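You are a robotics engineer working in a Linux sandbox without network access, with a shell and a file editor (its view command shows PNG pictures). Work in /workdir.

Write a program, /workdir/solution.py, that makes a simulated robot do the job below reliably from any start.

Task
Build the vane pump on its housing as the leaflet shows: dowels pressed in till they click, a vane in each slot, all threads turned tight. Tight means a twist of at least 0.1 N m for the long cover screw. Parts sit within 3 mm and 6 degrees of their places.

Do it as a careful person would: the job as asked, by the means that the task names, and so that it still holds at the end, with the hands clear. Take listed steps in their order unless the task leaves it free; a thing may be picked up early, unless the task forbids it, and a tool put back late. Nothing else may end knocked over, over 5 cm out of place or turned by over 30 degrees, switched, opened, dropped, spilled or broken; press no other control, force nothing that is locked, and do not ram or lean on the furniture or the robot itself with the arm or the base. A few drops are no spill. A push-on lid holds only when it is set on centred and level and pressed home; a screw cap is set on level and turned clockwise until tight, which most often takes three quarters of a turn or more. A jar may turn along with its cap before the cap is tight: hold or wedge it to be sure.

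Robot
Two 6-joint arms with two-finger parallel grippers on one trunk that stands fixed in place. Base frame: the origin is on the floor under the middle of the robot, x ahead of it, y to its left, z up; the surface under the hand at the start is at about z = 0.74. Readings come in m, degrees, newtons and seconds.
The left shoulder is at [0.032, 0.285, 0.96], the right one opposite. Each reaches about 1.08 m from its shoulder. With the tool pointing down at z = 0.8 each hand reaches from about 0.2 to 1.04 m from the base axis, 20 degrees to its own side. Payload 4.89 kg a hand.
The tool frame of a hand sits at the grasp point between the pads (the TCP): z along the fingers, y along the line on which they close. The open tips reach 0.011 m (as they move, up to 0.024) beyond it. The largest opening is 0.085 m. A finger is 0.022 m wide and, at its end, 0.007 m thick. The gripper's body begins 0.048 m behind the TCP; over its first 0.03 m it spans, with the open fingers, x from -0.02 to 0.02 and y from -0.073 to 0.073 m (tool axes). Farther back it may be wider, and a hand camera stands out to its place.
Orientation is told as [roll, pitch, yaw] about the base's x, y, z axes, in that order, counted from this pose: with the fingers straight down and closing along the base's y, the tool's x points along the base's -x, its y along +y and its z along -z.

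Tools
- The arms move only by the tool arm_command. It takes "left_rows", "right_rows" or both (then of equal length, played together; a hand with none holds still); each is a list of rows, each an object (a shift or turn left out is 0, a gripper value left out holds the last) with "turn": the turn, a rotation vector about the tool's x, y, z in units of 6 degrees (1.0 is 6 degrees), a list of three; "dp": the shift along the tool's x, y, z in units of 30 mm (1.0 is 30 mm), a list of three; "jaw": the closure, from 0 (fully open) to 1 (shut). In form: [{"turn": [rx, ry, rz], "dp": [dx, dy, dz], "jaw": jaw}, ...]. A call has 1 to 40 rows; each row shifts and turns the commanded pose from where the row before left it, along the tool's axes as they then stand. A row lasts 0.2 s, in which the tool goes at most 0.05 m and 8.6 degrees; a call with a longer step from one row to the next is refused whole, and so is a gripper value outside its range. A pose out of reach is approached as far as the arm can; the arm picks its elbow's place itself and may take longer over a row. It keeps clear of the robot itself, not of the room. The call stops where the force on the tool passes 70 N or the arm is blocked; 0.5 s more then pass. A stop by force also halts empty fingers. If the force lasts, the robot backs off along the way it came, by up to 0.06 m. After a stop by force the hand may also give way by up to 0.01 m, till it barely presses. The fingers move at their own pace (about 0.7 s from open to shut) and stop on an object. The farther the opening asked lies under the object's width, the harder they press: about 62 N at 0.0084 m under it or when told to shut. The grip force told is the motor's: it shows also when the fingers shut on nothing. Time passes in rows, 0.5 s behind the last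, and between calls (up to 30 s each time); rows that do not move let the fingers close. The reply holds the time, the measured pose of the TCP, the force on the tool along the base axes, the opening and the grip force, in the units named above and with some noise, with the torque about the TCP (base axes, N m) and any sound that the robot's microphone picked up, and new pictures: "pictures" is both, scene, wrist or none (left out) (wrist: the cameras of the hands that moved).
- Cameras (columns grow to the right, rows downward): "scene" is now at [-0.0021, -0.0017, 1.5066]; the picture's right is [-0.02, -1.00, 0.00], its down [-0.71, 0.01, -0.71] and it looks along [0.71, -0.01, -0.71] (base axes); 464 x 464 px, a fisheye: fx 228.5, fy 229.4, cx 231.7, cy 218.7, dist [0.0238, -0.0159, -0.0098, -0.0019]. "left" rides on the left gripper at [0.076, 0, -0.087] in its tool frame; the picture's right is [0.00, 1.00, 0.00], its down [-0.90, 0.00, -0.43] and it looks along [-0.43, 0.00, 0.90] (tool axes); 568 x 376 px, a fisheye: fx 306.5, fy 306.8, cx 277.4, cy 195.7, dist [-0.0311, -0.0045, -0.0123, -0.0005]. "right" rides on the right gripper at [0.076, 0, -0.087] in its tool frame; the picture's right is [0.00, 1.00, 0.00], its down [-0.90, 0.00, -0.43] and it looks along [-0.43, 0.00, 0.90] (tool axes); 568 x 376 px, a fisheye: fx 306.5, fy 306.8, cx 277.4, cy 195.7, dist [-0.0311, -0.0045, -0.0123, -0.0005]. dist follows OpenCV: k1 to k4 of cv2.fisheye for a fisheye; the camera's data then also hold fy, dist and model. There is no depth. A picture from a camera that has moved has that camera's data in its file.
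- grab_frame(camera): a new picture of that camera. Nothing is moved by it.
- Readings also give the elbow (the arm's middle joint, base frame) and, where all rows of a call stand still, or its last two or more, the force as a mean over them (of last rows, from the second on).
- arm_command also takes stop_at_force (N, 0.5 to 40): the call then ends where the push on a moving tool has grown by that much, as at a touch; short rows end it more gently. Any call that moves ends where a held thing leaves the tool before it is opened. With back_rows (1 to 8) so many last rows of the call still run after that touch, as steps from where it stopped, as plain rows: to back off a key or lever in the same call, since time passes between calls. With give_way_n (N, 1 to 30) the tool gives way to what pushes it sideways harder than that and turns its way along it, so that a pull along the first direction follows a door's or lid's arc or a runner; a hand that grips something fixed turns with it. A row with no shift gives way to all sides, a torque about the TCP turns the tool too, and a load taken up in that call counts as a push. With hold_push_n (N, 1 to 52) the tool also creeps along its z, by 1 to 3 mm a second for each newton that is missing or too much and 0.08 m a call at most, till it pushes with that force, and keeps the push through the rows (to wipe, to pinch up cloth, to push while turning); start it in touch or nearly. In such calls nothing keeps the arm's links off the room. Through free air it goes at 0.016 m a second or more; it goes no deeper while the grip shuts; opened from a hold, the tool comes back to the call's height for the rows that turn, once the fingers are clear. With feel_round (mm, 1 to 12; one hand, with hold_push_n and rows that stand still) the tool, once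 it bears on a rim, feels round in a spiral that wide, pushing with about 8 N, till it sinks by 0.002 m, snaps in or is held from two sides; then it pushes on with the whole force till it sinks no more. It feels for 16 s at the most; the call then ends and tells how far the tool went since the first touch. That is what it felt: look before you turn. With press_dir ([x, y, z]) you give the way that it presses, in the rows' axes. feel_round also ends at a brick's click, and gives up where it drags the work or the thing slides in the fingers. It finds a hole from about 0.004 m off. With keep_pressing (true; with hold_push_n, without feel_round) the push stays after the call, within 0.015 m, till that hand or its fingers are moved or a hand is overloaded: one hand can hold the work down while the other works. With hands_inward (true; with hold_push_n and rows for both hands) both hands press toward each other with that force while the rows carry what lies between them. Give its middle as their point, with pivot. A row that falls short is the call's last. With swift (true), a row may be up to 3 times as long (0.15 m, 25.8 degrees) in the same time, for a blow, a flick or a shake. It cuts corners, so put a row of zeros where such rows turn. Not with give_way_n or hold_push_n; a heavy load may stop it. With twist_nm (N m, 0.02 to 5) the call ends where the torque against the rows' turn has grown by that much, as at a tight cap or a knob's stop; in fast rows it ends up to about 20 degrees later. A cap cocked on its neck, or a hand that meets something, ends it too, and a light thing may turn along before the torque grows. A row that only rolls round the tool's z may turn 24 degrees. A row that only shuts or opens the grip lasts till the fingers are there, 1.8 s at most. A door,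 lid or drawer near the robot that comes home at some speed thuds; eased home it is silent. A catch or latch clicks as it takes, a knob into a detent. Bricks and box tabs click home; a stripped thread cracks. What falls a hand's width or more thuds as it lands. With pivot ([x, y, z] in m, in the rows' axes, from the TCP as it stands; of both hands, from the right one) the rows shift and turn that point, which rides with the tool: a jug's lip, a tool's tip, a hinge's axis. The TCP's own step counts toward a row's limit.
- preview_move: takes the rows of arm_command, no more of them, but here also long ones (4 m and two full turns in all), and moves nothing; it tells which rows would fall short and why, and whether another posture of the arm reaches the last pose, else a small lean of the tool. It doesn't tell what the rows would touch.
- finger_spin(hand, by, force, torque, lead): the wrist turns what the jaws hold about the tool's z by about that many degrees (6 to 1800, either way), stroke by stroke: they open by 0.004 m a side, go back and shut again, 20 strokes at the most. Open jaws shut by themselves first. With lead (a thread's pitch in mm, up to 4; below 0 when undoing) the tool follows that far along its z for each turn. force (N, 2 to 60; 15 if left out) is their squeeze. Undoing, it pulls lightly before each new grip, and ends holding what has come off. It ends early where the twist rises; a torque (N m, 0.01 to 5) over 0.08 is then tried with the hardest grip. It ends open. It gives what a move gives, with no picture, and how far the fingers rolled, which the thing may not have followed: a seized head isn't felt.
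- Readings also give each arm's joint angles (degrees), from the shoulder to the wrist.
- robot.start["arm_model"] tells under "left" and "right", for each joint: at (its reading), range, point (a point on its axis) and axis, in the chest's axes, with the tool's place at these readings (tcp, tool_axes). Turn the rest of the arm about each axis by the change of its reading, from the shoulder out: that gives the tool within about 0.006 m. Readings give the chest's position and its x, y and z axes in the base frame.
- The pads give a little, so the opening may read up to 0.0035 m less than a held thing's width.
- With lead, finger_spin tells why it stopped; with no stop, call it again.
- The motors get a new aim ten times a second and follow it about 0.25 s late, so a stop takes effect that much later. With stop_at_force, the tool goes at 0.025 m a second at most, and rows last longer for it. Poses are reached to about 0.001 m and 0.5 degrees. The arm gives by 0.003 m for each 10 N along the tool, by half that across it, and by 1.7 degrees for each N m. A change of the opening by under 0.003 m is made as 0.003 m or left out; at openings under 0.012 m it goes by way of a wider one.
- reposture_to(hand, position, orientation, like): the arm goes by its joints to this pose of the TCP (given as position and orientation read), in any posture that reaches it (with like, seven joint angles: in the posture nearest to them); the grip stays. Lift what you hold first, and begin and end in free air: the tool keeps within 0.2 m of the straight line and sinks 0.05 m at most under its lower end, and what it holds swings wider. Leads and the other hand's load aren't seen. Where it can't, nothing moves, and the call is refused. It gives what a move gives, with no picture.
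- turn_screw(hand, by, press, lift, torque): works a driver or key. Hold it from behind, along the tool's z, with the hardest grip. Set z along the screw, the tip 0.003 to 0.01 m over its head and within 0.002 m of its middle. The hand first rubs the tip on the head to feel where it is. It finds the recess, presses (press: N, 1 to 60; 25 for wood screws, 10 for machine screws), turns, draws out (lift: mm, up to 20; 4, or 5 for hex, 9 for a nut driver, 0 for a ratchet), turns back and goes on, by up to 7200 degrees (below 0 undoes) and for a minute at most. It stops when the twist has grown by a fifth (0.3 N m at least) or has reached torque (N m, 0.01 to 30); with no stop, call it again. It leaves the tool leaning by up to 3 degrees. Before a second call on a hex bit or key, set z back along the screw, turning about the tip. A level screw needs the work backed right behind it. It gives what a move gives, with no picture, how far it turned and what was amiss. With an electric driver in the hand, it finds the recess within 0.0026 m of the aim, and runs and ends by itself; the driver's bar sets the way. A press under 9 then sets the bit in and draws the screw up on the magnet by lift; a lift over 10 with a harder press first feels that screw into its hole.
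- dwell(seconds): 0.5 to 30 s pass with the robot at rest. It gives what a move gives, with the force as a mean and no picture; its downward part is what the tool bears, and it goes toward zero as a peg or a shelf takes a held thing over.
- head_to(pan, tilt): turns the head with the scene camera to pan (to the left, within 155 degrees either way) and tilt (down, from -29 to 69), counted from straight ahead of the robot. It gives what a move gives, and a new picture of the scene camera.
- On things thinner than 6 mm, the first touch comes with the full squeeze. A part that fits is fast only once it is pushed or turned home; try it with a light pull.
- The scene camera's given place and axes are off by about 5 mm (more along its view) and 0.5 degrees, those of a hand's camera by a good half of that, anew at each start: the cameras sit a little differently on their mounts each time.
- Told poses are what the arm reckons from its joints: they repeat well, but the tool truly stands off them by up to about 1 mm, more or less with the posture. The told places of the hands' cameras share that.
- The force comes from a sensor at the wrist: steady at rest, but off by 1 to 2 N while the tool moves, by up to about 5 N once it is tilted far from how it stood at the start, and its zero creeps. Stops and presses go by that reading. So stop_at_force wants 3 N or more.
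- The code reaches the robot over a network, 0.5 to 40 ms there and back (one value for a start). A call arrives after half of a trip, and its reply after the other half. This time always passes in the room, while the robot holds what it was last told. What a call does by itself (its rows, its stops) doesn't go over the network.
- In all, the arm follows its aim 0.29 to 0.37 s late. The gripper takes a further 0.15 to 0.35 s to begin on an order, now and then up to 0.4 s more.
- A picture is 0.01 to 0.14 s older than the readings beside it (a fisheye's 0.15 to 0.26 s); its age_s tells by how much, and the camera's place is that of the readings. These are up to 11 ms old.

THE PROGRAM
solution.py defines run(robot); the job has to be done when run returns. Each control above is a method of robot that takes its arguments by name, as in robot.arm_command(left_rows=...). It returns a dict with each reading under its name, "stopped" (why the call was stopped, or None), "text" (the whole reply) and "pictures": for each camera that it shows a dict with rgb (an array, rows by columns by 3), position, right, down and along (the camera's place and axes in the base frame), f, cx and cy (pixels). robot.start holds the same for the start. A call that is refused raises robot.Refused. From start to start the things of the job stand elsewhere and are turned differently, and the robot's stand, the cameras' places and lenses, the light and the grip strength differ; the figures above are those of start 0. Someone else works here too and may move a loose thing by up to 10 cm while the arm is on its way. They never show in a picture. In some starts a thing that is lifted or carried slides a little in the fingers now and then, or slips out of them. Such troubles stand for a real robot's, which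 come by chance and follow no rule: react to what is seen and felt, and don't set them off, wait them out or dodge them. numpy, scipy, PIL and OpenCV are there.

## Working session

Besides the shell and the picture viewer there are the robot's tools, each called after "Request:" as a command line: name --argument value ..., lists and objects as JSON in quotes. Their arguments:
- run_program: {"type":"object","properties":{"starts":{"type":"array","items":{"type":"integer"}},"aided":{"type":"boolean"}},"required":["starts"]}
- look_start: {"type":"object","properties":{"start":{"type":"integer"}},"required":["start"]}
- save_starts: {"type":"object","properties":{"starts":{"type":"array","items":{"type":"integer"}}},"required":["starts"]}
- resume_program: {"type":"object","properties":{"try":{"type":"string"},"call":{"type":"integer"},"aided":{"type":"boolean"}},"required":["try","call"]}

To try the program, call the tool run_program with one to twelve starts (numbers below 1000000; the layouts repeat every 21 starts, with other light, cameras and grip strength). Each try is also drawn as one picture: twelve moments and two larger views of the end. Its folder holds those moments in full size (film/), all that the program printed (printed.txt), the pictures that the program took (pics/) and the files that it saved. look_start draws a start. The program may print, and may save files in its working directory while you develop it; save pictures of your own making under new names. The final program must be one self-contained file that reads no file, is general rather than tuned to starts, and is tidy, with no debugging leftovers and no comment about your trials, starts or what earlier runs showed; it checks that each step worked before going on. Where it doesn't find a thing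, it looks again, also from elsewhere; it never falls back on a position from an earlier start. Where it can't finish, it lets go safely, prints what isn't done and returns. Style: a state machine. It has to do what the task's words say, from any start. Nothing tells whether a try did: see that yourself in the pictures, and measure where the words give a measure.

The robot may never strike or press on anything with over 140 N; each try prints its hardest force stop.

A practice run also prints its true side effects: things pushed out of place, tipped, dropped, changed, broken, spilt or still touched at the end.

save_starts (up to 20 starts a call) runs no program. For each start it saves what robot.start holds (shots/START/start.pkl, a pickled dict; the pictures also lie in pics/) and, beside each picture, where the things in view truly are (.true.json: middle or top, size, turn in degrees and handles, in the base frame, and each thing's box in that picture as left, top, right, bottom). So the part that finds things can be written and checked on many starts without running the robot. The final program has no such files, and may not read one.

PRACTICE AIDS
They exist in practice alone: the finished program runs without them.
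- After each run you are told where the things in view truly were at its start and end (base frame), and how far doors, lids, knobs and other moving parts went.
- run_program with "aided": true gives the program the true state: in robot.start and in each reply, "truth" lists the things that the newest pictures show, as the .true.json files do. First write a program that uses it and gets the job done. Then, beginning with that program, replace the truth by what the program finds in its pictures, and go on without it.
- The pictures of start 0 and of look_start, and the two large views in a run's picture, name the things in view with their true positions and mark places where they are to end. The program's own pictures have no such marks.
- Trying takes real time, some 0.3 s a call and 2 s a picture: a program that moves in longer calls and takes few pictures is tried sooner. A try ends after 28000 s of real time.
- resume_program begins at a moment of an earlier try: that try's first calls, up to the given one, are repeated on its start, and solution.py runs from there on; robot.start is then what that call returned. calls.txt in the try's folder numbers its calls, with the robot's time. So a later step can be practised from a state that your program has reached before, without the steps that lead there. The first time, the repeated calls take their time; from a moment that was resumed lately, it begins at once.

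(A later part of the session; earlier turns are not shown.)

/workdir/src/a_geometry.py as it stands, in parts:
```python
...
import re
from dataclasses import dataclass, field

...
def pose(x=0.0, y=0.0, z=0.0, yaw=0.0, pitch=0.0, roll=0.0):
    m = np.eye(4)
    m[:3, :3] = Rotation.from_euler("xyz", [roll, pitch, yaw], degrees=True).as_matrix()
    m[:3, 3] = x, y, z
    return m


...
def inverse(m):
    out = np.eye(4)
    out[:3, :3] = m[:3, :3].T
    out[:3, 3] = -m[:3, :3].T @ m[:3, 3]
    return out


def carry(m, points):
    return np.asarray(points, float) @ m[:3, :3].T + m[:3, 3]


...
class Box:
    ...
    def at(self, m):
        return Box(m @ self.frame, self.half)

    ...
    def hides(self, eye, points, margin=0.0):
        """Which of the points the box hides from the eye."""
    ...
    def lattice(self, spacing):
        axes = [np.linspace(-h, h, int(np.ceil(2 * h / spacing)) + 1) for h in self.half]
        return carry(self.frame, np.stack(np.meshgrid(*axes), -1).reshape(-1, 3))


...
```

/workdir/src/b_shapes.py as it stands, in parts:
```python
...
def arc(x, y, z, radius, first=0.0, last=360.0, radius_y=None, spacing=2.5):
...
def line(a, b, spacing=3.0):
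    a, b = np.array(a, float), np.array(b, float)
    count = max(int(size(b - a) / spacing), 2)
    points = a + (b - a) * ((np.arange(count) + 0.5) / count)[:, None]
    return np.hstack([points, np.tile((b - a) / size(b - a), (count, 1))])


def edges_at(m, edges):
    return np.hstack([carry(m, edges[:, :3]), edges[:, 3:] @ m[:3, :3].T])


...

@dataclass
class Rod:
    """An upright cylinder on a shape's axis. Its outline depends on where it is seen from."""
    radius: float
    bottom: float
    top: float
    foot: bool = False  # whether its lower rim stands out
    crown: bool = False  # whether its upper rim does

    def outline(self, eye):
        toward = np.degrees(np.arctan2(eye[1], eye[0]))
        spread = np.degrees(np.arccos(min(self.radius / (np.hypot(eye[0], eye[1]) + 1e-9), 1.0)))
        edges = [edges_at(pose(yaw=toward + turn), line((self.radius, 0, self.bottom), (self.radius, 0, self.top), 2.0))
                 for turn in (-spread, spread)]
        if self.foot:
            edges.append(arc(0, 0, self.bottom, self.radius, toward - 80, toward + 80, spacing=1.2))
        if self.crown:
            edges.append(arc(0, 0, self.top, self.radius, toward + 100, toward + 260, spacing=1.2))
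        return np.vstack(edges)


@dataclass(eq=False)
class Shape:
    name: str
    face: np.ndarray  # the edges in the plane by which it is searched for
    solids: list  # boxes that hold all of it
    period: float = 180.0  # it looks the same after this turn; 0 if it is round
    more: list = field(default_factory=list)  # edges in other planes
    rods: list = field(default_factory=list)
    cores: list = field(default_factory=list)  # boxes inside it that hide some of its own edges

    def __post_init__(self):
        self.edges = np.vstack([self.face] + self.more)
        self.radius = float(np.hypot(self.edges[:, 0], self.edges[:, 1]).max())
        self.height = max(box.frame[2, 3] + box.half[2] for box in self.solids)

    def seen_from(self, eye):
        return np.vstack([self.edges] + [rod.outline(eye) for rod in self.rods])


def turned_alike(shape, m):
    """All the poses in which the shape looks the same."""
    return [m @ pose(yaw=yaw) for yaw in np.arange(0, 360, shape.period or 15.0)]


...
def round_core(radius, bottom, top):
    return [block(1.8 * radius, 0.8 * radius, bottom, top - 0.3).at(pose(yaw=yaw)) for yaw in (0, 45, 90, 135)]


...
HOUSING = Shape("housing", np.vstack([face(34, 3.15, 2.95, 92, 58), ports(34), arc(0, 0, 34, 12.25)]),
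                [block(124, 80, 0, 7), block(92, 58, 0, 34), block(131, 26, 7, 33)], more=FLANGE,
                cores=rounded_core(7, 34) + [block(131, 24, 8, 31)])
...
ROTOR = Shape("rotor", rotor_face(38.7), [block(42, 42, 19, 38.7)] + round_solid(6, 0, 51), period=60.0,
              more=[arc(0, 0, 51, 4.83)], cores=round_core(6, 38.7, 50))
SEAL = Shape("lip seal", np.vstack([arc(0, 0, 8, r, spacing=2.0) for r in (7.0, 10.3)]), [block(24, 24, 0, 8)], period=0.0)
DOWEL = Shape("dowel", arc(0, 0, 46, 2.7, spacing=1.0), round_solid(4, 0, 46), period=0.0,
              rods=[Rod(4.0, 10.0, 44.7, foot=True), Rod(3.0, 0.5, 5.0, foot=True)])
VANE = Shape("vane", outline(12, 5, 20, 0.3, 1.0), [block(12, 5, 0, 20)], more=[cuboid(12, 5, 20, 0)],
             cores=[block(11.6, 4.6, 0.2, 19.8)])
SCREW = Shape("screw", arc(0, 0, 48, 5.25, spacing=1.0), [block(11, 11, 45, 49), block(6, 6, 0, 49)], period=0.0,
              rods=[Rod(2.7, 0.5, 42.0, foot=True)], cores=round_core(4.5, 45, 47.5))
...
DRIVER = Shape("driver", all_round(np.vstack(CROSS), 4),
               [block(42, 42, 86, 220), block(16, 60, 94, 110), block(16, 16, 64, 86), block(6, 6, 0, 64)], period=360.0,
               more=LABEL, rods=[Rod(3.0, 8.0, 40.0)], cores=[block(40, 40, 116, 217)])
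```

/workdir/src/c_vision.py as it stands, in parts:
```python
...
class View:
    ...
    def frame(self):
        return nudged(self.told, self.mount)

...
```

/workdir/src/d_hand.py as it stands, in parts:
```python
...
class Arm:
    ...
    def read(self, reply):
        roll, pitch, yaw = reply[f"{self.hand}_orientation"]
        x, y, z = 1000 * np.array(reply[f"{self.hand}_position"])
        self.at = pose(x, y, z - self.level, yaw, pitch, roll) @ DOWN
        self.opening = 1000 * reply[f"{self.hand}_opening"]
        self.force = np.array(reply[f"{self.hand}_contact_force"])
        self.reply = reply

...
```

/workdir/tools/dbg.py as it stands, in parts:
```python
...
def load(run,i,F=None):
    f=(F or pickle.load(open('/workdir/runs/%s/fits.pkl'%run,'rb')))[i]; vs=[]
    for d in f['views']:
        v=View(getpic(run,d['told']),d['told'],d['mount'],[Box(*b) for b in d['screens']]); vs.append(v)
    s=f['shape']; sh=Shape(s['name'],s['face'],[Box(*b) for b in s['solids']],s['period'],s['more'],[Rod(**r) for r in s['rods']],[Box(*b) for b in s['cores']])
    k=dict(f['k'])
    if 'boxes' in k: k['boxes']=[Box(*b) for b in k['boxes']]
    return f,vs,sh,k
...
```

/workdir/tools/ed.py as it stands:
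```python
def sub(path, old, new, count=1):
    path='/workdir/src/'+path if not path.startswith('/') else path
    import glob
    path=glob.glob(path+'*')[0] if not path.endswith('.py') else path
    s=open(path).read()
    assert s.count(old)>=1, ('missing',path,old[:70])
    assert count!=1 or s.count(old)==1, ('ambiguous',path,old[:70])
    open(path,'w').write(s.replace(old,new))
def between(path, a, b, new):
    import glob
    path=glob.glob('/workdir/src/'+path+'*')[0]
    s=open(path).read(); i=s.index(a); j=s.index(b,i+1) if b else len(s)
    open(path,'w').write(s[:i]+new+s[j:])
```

```bash
cd /workdir; grep -h -A4 "LOST" runs/03[13]_*/log.txt | cut -c1-420; ls runs/033_start1/pics | tail -4;  ls runs/033_start1/*lost* runs/033_start9/*lost* runs/033_start17/*lost* runs/031_start7/*; python - <<'EOF'
import cv2,glob,numpy as np,json,re
ims=[]
for r in ('033_start1','033_start9','033_start17','031_start7'):
    fs=sorted(glob.glob('/workdir/runs/%s/pics/*t.png'%r)); print(r,len(fs),fs[-1])
EOF
```

```text
 263 #119    ?? LOST rotor at (769.9 57.6 814.2 y39.2 l0.2)
 263 #119 == lost  t=454 cpu=33
 266 #119    ?? MOVED rotor by [  9.  60. -80.] at [0.779, 0.118, 0.76] yaw 156.0 tilt 51
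 266 #119    ?? [{'name': 'slotted rotor', 'centre': [0.779, 0.118, 0.76], 'size': [0.041, 0.042, 0.051], 'yaw': 156.0, 'tilt': 51, 'foot_top_z': [0.722, 0.798]}]
 266 #119 == survey  t=458 cpu=33
--
 293 #124    ?? LOST rotor at (769.9 57.6 814.2 y39.2 l0.2)
 293 #124 == lost  t=492 cpu=46
 296 #124    ?? [{'name': 'slotted rotor', 'centre': [0.779, 0.118, 0.76], 'size': [0.041, 0.042, 0.051], 'yaw': 156.0, 'tilt': 51, 'foot_top_z': [0.722, 0.798]}]
 296 #124 == survey  t=507 cpu=46
 323 #124 == take_stock  t=539 cpu=46
--
 323 #129    ?? LOST rotor at (769.9 57.6 814.2 y39.2 l0.2)
 323 #129 == lost  t=539 cpu=59
 326 #129    ?? [{'name': 'slotted rotor', 'centre': [0.779, 0.118, 0.76], 'size': [0.041, 0.042, 0.051], 'yaw': 156.0, 'tilt': 51, 'foot_top_z': [0.722, 0.798]}]
 326 #129 == survey  t=554 cpu=59
 353 #129 == take_stock  t=588 cpu=59
--
 353 #134    ?? LOST rotor at (769.9 57.6 814.2 y39.2 l0.2)
 353 #134 == lost  t=588 cpu=70
 356 #134    ?? [{'name': 'slotted rotor', 'centre': [0.779, 0.118, 0.76], 'size': [0.041, 0.042, 0.051], 'yaw': 156.0, 'tilt': 51, 'foot_top_z': [0.722, 0.798]}]
 356 #134 == survey  t=602 cpu=70
 383 #134 == take_stock  t=634 cpu=70
--
 383 #139    ?? LOST rotor at (769.9 57.6 814.2 y39.2 l0.2)
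 383 #139 == lost  t=634 cpu=83
 386 #139    ?? [{'name': 'slotted rotor', 'centre': [0.779, 0.118, 0.76], 'size': [0.041, 0.042, 0.051], 'yaw': 156.0, 'tilt': 51, 'foot_top_z': [0.722, 0.798]}]
 386 #139 == survey  t=650 cpu=83
 413 #139 == take_stock  t=682 cpu=83
--
 413 #144    ?? LOST rotor at (769.9 57.6 814.2 y39.2 l0.2)
 413 #144 == lost  t=682 cpu=96
 416 #144    ?? [{'name': 'slotted rotor', 'centre': [0.779, 0.118, 0.76], 'size': [0.041, 0.042, 0.051], 'yaw': 156.0, 'tilt': 51, 'foot_top_z': [0.722, 0.798]}]
 416 #144 == survey  t=698 cpu=96
 443 #144 == take_stock  t=732 cpu=96
--
 296 #147    ?? LOST vane at (839.2 -159.7 788.2 y-179.9 l0.1)
 296 #147 == lost  t=530 cpu=36
 299 #147    ?? [{'name': 'carbon vane', 'centre': [0.689, -0.058, 0.792], 'size': [0.012, 0.005, 0.02], 'yaw': 28.0, 'tilt': 0, 'foot_top_z': [0.782, 0.802]}, {'name': 'carbon vane', 'centre': [0.689, -0.043, 0.792], 'size': [0.012, 0.005, 0.02], 'yaw': -30.0, 'tilt': 0, 'foot_top_z': [0.782, 0.802]}, {'name': 'carbon vane', 'centre': [0.84, -0.16, 0.754], 'size': [0.012, 0.005, 0.02], 'yaw': 0.0, 'tilt': 0, 'foot_t
 299 #147 Traceback (most recent call last):
  File "solution.py", line 1740, in run
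--
 284 #114    ?? LOST rotor at (1013.8 345.2 785.2 y41.4 l0.0)
 284 #114 == lost  t=600 cpu=53
 287 #114    ?? MOVED rotor by [ 27.  25. -50.] at [1.041, 0.37, 0.761] yaw -47.0 tilt 90
 287 #114    ?? [{'name': 'slotted rotor', 'centre': [1.041, 0.37, 0.761], 'size': [0.041, 0.042, 0.051], 'yaw': -47.0, 'tilt': 90, 'foot_top_z': [0.732, 0.79]}]
 287 #114 == survey  t=603 cpu=53
--
 314 #119    ?? LOST rotor at (1013.8 345.2 785.2 y41.4 l0.0)
 314 #119 == lost  t=638 cpu=64
 317 #119    ?? [{'name': 'slotted rotor', 'centre': [1.041, 0.37, 0.761], 'size': [0.041, 0.042, 0.051], 'yaw': -47.0, 'tilt': 90, 'foot_top_z': [0.732, 0.79]}]
 317 #119 == survey  t=653 cpu=64
 344 #119 == take_stock  t=688 cpu=65
--
 344 #124    ?? LOST rotor at (1013.8 345.2 785.2 y41.4 l0.0)
 344 #124 == lost  t=688 cpu=77
 347 #124    ?? [{'name': 'slotted rotor', 'centre': [1.041, 0.37, 0.761], 'size': [0.041, 0.042, 0.051], 'yaw': -47.0, 'tilt': 90, 'foot_top_z': [0.732, 0.79]}]
 347 #124 == survey  t=702 cpu=77
 374 #124 == take_stock  t=736 cpu=77
--
 374 #129    ?? LOST rotor at (1013.8 345.2 785.2 y41.4 l0.0)
 374 #129 == lost  t=736 cpu=90
 377 #129    ?? [{'name': 'slotted rotor', 'centre': [1.041, 0.37, 0.761], 'size': [0.041, 0.042, 0.051], 'yaw': -47.0, 'tilt': 90, 'foot_top_z': [0.732, 0.79]}]
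 377 #129 == survey  t=752 cpu=90
 404 #129 == take_stock  t=785 cpu=90
--
 404 #134    ?? LOST rotor at (1013.8 345.2 785.2 y41.4 l0.0)
 404 #134 == lost  t=785 cpu=101
 407 #134    ?? [{'name': 'slotted rotor', 'centre': [1.041, 0.37, 0.761], 'size': [0.041, 0.042, 0.051], 'yaw': -47.0, 'tilt': 90, 'foot_top_z': [0.732, 0.79]}]
 407 #134 == survey  t=799 cpu=101
 434 #134 == take_stock  t=834 cpu=102
--
 434 #139    ?? LOST rotor at (1013.8 345.2 785.2 y41.4 l0.0)
 434 #139 == lost  t=834 cpu=113
 437 #139    ?? [{'name': 'slotted rotor', 'centre': [1.041, 0.37, 0.761], 'size': [0.041, 0.042, 0.051], 'yaw': -47.0, 'tilt': 90, 'foot_top_z': [0.732, 0.79]}]
 437 #139 == survey  t=847 cpu=113
 464 #139 == take_stock  t=881 cpu=113
486_right.json
486_right.png
488_right.json
488_right.png
runs/031_start7/calls.txt
runs/031_start7/film.png
runs/031_start7/fits.pkl
runs/031_start7/log.txt
runs/031_start7/printed.txt
runs/031_start7/snap_0000_survey.pkl
runs/031_start7/snap_0028_calibrate.pkl
runs/031_start7/snap_0028_take_stock.pkl
runs/031_start7/snap_0070_move_housing.pkl
runs/031_start7/snap_0083_set_seal.pkl
runs/031_start7/snap_0101_press_seal.pkl
runs/031_start7/snap_0116_set_dowel.pkl
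runs/031_start7/snap_0125_recover.pkl
runs/031_start7/snap_0125_survey.pkl
runs/031_start7/snap_0152_set_dowel.pkl
runs/031_start7/snap_0152_take_stock.pkl
runs/031_start7/snap_0154_recover.pkl
runs/031_start7/snap_0154_survey.pkl
runs/031_start7/snap_0181_set_dowel.pkl
runs/031_start7/snap_0181_take_stock.pkl
runs/031_start7/snap_0183_recover.pkl
runs/031_start7/snap_0183_survey.pkl
runs/031_start7/snap_0210_set_dowel.pkl
runs/031_start7/snap_0210_take_stock.pkl
runs/031_start7/snap_0212_recover.pkl
runs/031_start7/snap_0212_survey.pkl
runs/031_start7/snap_0239_set_dowel.pkl
runs/031_start7/snap_0239_take_stock.pkl
runs/031_start7/snap_0241_recover.pkl
runs/031_start7/snap_0241_survey.pkl
runs/031_start7/snap_0268_set_dowel.pkl
runs/031_start7/snap_0268_take_stock.pkl
runs/031_start7/snap_0270_recover.pkl
runs/031_start7/snap_0270_survey.pkl
runs/031_start7/snap_0297_set_dowel.pkl
runs/031_start7/snap_0297_take_stock.pkl
runs/031_start7/snap_0299_give_up.pkl
runs/031_start7/snap_0300_done.pkl
runs/031_start7/solution.py
runs/033_start1/snap_0263_lost.pkl
runs/033_start1/snap_0293_lost.pkl
runs/033_start1/snap_0323_lost.pkl
runs/033_start1/snap_0353_lost.pkl
runs/033_start1/snap_0383_lost.pkl
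runs/033_start1/snap_0413_lost.pkl
runs/033_start17/snap_0296_lost.pkl
runs/033_start9/snap_0284_lost.pkl
runs/033_start9/snap_0314_lost.pkl
runs/033_start9/snap_0344_lost.pkl
runs/033_start9/snap_0374_lost.pkl
runs/033_start9/snap_0404_lost.pkl
runs/033_start9/snap_0434_lost.pkl

runs/031_start7/film:
00_0s.png
01_25s.png
02_71s.png
03_100s.png
04_134s.png
05_171s.png
06_203s.png
07_252s.png
08_330s.png
09_444s.png
10_535s.png
11_645s.png

runs/031_start7/pics:
000_left.json
000_left.png
000_right.json
000_right.png
000_scene.json
000_scene.png
005_left.json
005_left.png
007_left.json
007_left.png
010_left.json
010_left.png
012_left.json
012_left.png
014_left.json
014_left.png
017_left.json
017_left.png
021_right.json
021_right.png
023_right.json
023_right.png
025_right.json
025_right.png
028_right.json
028_right.png
030_right.json
030_right.png
032_right.json
032_right.png
037_left.json
037_left.png
039_left.json
039_left.png
041_left.json
041_left.png
044_left.json
044_left.png
046_left.json
046_left.png
049_left.json
049_left.png
051_left.json
051_left.png
054_left.json
054_left.png
063_right.json
063_right.png
065_right.json
065_right.png
068_right.json
068_right.png
070_right.json
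070_right.png
072_right.json
072_right.png
075_right.json
075_right.png
077_right.json
077_right.png
079_right.json
079_right.png
090_left.json
090_left.png
092_left.json
092_left.png
102_left.json
102_left.png
104_left.json
104_left.png
107_left.json
107_left.png
113_left.json
113_left.png
116_left.json
116_left.png
125_left.json
125_left.png
142_left.json
142_left.png
144_left.json
144_left.png
154_left.json
154_left.png
156_left.json
156_left.png
158_left.json
158_left.png
160_left.json
160_left.png
162_left.json
162_left.png
165_left.json
165_left.png
168_right.json
168_right.png
170_right.json
170_right.png
172_right.json
172_right.png
174_right.json
174_right.png
176_right.json
176_right.png
179_right.json
179_right.png
183_right.json
183_right.png
186_left.json
186_left.png
188_left.json
188_left.png
190_left.json
190_left.png
192_left.json
192_left.png
194_left.json
194_left.png
197_left.json
197_left.png
200_right.json
200_right.png
202_right.json
202_right.png
204_right.json
204_right.png
206_right.json
206_right.png
208_right.json
208_right.png
210_right.json
210_right.png
215_right.json
215_right.png
218_left.json
218_left.png
220_left.json
220_left.png
222_left.json
222_left.png
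224_left.json
224_left.png
226_left.json
226_left.png
228_left.json
228_left.png
232_right.json
232_right.png
234_right.json
234_right.png
236_right.json
236_right.png
238_right.json
238_right.png
240_right.json
240_right.png
242_right.json
242_right.png
246_right.json
246_right.png
249_left.json
249_left.png
251_left.json
251_left.png
253_left.json
253_left.png
255_left.json
255_left.png
257_left.json
257_left.png
259_left.json
259_left.png
262_right.json
262_right.png
265_right.json
265_right.png
267_right.json
267_right.png
269_right.json
269_right.png
271_right.json
271_right.png
273_right.json
273_right.png
277_right.json
277_right.png
280_left.json
280_left.png
282_left.json
282_left.png
284_left.json
284_left.png
286_left.json
286_left.png
288_left.json
288_left.png
290_left.json
290_left.png
293_right.json
293_right.png
295_right.json
295_right.png
298_right.json
298_right.png
300_right.json
300_right.png
302_right.json
302_right.png
304_right.json
304_right.png
308_right.json
308_right.png
311_left.json
311_left.png
313_left.json
313_left.png
315_left.json
315_left.png
317_left.json
317_left.png
319_left.json
319_left.png
321_left.json
321_left.png
324_right.json
324_right.png
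326_right.json
326_right.png
328_right.json
328_right.png
330_right.json
330_right.png
333_right.json
333_right.png
335_right.json
335_right.png
339_right.json
339_right.png
033_start1 145 /workdir/runs/033_start1/pics/488_right.png
033_start9 155 /workdir/runs/033_start9/pics/508_right.png
033_start17 81 /workdir/runs/033_start17/pics/339_right.png
031_start7 118 /workdir/runs/031_start7/pics/339_right.png
```

```bash
cd /workdir; python - <<'EOF'
import cv2,glob,numpy as np,json,re
def near(r,x,y,after):
    fs=[f for f in sorted(glob.glob('runs/%s/pics/*t.json'%r)) if int(f.split('/')[-1][:3])>after]
    def d(f):
        p=json.load(open(f)); e=np.array(p['position']); a=np.array(p['along']); h=e+a*(0.74-e[2])/a[2]; return np.hypot(h[0]-x,h[1]-y)+0.3*e[2]
    f=min(fs,key=d); print(f); return cv2.imread(f[:-5]+'.png')[::-1,::-1]
a=[near('033_start1',.779,.118,300),near('033_start9',1.041,.37,330),near('031_start7',.9,.3,150),near('033_start17',.84,-.16,335)]
cv2.imwrite('view/a.png',np.vstack([np.hstack(a[:2]),np.hstack(a[2:])]))
EOF
sed -n '/116 .*set_dowel/,/survey/p' runs/031_start7/log.txt | cut -c1-200 | head -12; grep -m2 "MOVED dowel" runs/031_start7/log.txt
```

```text
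runs/033_start1/pics/311_left.json
runs/033_start9/pics/433_left.json
runs/031_start7/pics/313_left.json
runs/033_start17/pics/339_right.json
 116 #40  == set_dowel  t=232 cpu=39
 116 #40     plan left take (919.1 223.5 792.6 y-10.0 l0.0) put (756.7 -15.4 807.6 y-24.9 l0.0)
 118 #41     locate dowel rack (919.4 269.7 740.2 y89.9 l0.0) moved [ 0.18 -0.3  -0.15] sup 0.99 seen 1.00
 120 #42     locate dowel (919.4 223.5 753.0 y89.9 l0.0) moved [-0.27 -0.17  0.  ] sup 0.83 seen 0.86
 121 #42     settle 0 miss 0.60 [ 0.6  -0.06 -0.42 -0.2   0.   -0.05]
 123 #42     gripped dowel opening 8.1 45.3 N off [ 0.    0.   -0.52 -0.    0.1  -0.  ] F [-0.3 -0.1  0.7]
 125 #42        [arm_command] stopped in row 10 (left hand): the held thing left the tool; the commanded pose is now the measured one 
 125 #42  !! set_dowel: the dowel has left the fingers
 125 #42  == recover  t=248 cpu=39
 125 #42  == survey  t=248 cpu=39
 154 #50     ?? MOVED dowel by [  24.   29. -113.] at [0.797, -0.035, 0.744] yaw -14.0 tilt 90
```

View /workdir/view/a.png

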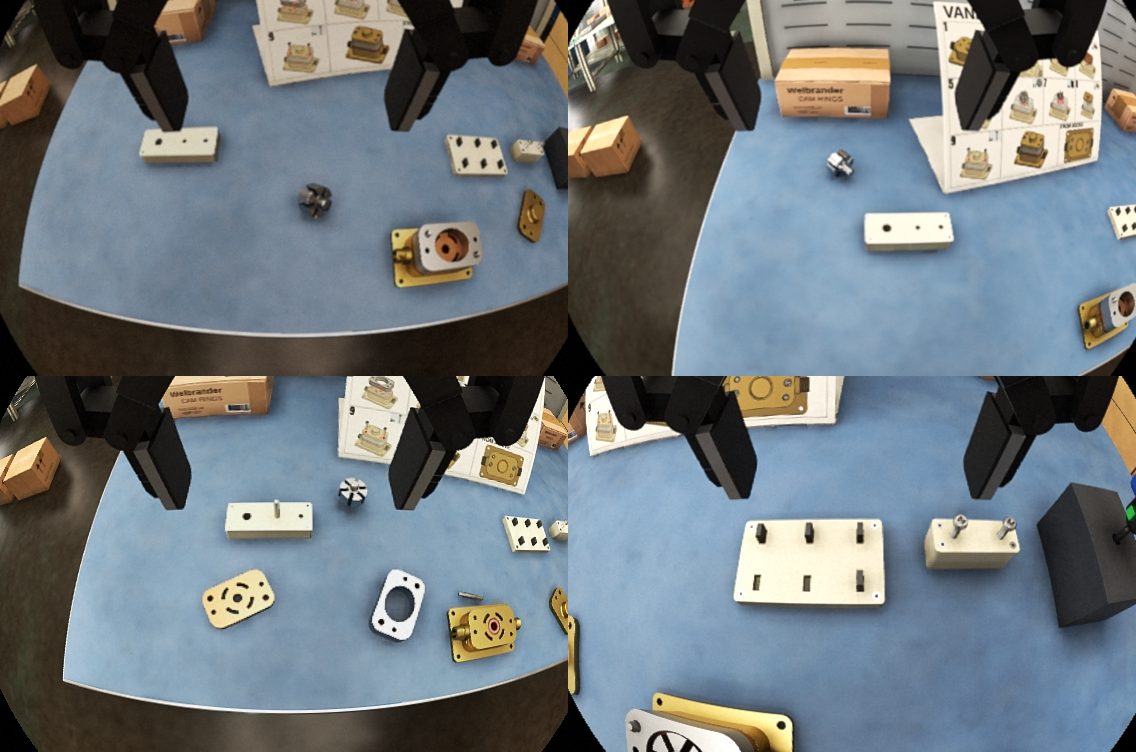

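```bash
cd /workdir; cp -r src src_old2; cd tools; python - <<'EOF'
from ed import *
between('b_','@dataclass\nclass Rod:','def turned_alike','''@dataclass
class Rod:
    """A cylinder on the z axis of `frame`. Its outline depends on where it is seen from."""
    radius: float
    bottom: float
    top: float
    foot: bool = False  # whether its lower rim stands out
    crown: bool = False  # whether its upper rim does
    frame: np.ndarray = field(default_factory=pose)

    def outline(self, eye):
        x, y, z = carry(inverse(self.frame), eye)
        toward = np.degrees(np.arctan2(y, x))
        spread = np.degrees(np.arccos(min(self.radius / (np.hypot(x, y) + 1e-9), 1.0)))
        side = line((self.radius, 0, self.bottom), (self.radius, 0, self.top), 2.0)
        edges = [edges_at(pose(yaw=toward + turn), side) for turn in (-spread, spread)]
        for shown, height, facing in ((self.foot, self.bottom, z < self.bottom), (self.crown, self.top, z > self.top)):
            if shown:
                half = 180 if facing else 80
                edges.append(arc(0, 0, height, self.radius, toward - half, toward + half, spacing=max(1.2, self.radius / 7)))
        return edges_at(self.frame, np.vstack(edges))


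@dataclass(eq=False)
class Shape:
    name: str
    face: np.ndarray  # the edges in the plane by which it is searched for
    solids: list  # boxes that hold all of it
    period: float = 180.0  # it looks the same after this turn; 0 if it is round
    more: list = field(default_factory=list)  # edges in other planes
    rods: list = field(default_factory=list)
    cores: list = field(default_factory=list)  # boxes inside it that hide some of its own edges

    def __post_init__(self):
        self.edges = np.vstack([self.face] + self.more)
        self.radius = float(np.hypot(self.edges[:, 0], self.edges[:, 1]).max())
        self.height = max(box.lattice(50.0)[:, 2].max() for box in self.solids)
        self.upright, self.lie = self, np.eye(4)

    def seen_from(self, eye):
        return np.vstack([self.edges] + [rod.outline(eye) for rod in self.rods])


class Toppled(Shape):
    """A shape that has fallen over by `tilt`, its middle that `high`. Its frame lies on the ground under the middle,
    with x the way it fell; `lie` is the upright shape's pose in that frame."""

    def __init__(self, upright, tilt, high, rods=(), spin=0.0, period=360.0):
        lie = pose(z=high, pitch=tilt) @ pose(z=-upright.height / 2, yaw=spin)
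        cores = [core for rod in rods for core in round_core(rod.radius, rod.bottom + 0.3, rod.top)] or upright.cores
        self.lines = [] if rods else [edges_at(lie, upright.edges)]
        self.rods = [replace(rod, frame=lie) for rod in rods]
        cores, above = [core.at(lie) for core in cores], np.array([0.1, 0.1, 2000.0])
        face = self.seen_from(above)
        face = face[(np.abs(face[:, 5]) < 0.85) & ~np.any([core.hides(above, face[:, :3]) for core in cores], 0)]
        face[:, 2], face[:, 5] = high + 6 * np.round((face[:, 2] - high) / 6), 0.0
        face[:, 3:] /= np.linalg.norm(face[:, 3:], axis=1, keepdims=True)
        super().__init__(f"toppled {upright.name}", face, [box.at(lie) for box in upright.solids], period, [], self.rods, cores)
        self.upright, self.lie, self.tilt = upright, lie, tilt

    def seen_from(self, eye):
        return np.vstack(self.lines + [rod.outline(eye) for rod in self.rods])


''')
sub('a_','from dataclasses import dataclass, field','from dataclasses import dataclass, field, replace')
s=open('/workdir/src/b_shapes.py').read()
s+='''
ROTOR_RODS = (Rod(6.0, 0.6, 19.0, foot=True), Rod(20.8, 19.0, 38.7, True, True), Rod(6.0, 38.7, 50.4, crown=True))
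TOPPLED = (  # how the parts can come to rest when they fall, the less tilted ways first
    Toppled(ROTOR, 51.0, 20.2, ROTOR_RODS), Toppled(ROTOR, 90.0, 20.7, ROTOR_RODS), Toppled(ROTOR, 141.4, 23.3, ROTOR_RODS),
    Toppled(SEAL, 90.0, 12.0, [Rod(12.0, 0.0, 8.0, True, True)], period=360.0),
    Toppled(SEAL, 180.0, 4.0, [Rod(12.0, 0.0, 8.0, True, True)], period=0.0),
    Toppled(DOWEL, 90.0, 4.0, [Rod(3.0, 0.4, 10.0, foot=True), Rod(4.0, 10.0, 45.4, crown=True)]),
    Toppled(SCREW, 86.8, 4.1, [Rod(2.7, 0.3, 45.0, foot=True), Rod(5.25, 45.0, 48.5, True, True)]),
    Toppled(VANE, 90.0, 2.5, spin=90.0, period=180.0), Toppled(VANE, 90.0, 6.0, period=180.0),
)


def toppled(shape):
    return [other for other in TOPPLED if other.upright is shape]
'''
open('/workdir/src/b_shapes.py','w').write(s)
EOF
python - <<'EOF'
from lib import *
for t in TOPPLED: print(t.name,t.tilt,len(t.face),np.unique(t.face[:,2]),round(t.radius,1),round(t.height,1),len(t.seen_from(np.array([50,20,200.]))))
print([ (s.name,s.height) for s in (HOUSING,ROTOR,DRIVER,VANE)])
EOF
cd ..; python - <<'EOF'
import cv2,glob,numpy as np,json
fs=sorted(glob.glob('/workdir/runs/035_start21/pics/*right.json'))
def d(f):
    p=json.load(open(f)); e=np.array(p['position']); return e
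c=[f for f in fs if abs(d(f)[1]+.37)<.12 and d(f)[2]>1.0]
print([(f[-14:-11],np.round(d(f),2).tolist()) for f in c])
EOF
ls runs/035_start21/film
```

```text
toppled rotor 51.0 138 [ 2.2  8.2 14.2 20.2 26.2 32.2 38.2 44.2] 24.6 44.8 152
toppled rotor 90.0 90 [20.7 26.7 32.7 38.7] 25.3 41.7 152
toppled rotor 141.4 129 [11.3 17.3 23.3 29.3 35.3 41.3 47.3] 24.6 47.0 152
toppled lip seal 90.0 34 [12. 18. 24.] 12.4 24.0 70
toppled lip seal 180.0 62 [-2. 10.] 12.0 8.0 70
toppled dowel 90.0 53 [ 4. 10.] 22.7 8.0 68
toppled screw 86.8 77 [-1.9  4.1 10.1] 24.5 11.0 93
toppled vane 90.0 96 [2.5] 11.3 5.0 112
toppled vane 90.0 68 [ 0. 12.] 10.1 12.0 112
[('housing', np.float64(34.0)), ('rotor', np.float64(51.0)), ('driver', np.float64(220.0)), ('vane', np.float64(20.0))]
[('020', [0.68, -0.4, 1.13]), ('032', [0.78, -0.4, 1.13]), ('442', [0.77, -0.37, 1.11]), ('444', [0.77, -0.37, 1.08]), ('471', [0.77, -0.37, 1.12]), ('477', [0.77, -0.37, 1.09])]
00_0s.png
01_28s.png
02_80s.png
03_108s.png
04_149s.png
05_191s.png
06_269s.png
07_336s.png
08_417s.png
09_519s.png
10_711s.png
11_831s.png
```

```bash
cd /workdir/tools; python - <<'EOF'
from ed import *
sub('b_','''        face[:, 2], face[:, 5] = high + 6 * np.round((face[:, 2] - high) / 6), 0.0
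''','''        step = min(high / 2, 6.0)
        face[:, 2], face[:, 5] = high + step * np.round((face[:, 2] - high) / step), 0.0
''')
EOF
cd ..; python - <<'EOF'
import cv2,glob,numpy as np,json
P='/workdir/runs/035_start21/'
a=cv2.imread(P+'pics/442_right.png')[::-1,::-1]; b=cv2.imread(P+'pics/020_right.png')[::-1,::-1]; c=cv2.imread(P+'film/11_831s.png'); print(c.shape)
c=cv2.resize(c,None,fx=376/c.shape[0],fy=376/c.shape[0])
cv2.imwrite('view/a.png',np.hstack([a[:,100:468],b[:,100:468],c]))
EOF
```

```text
(400, 640, 3)
```

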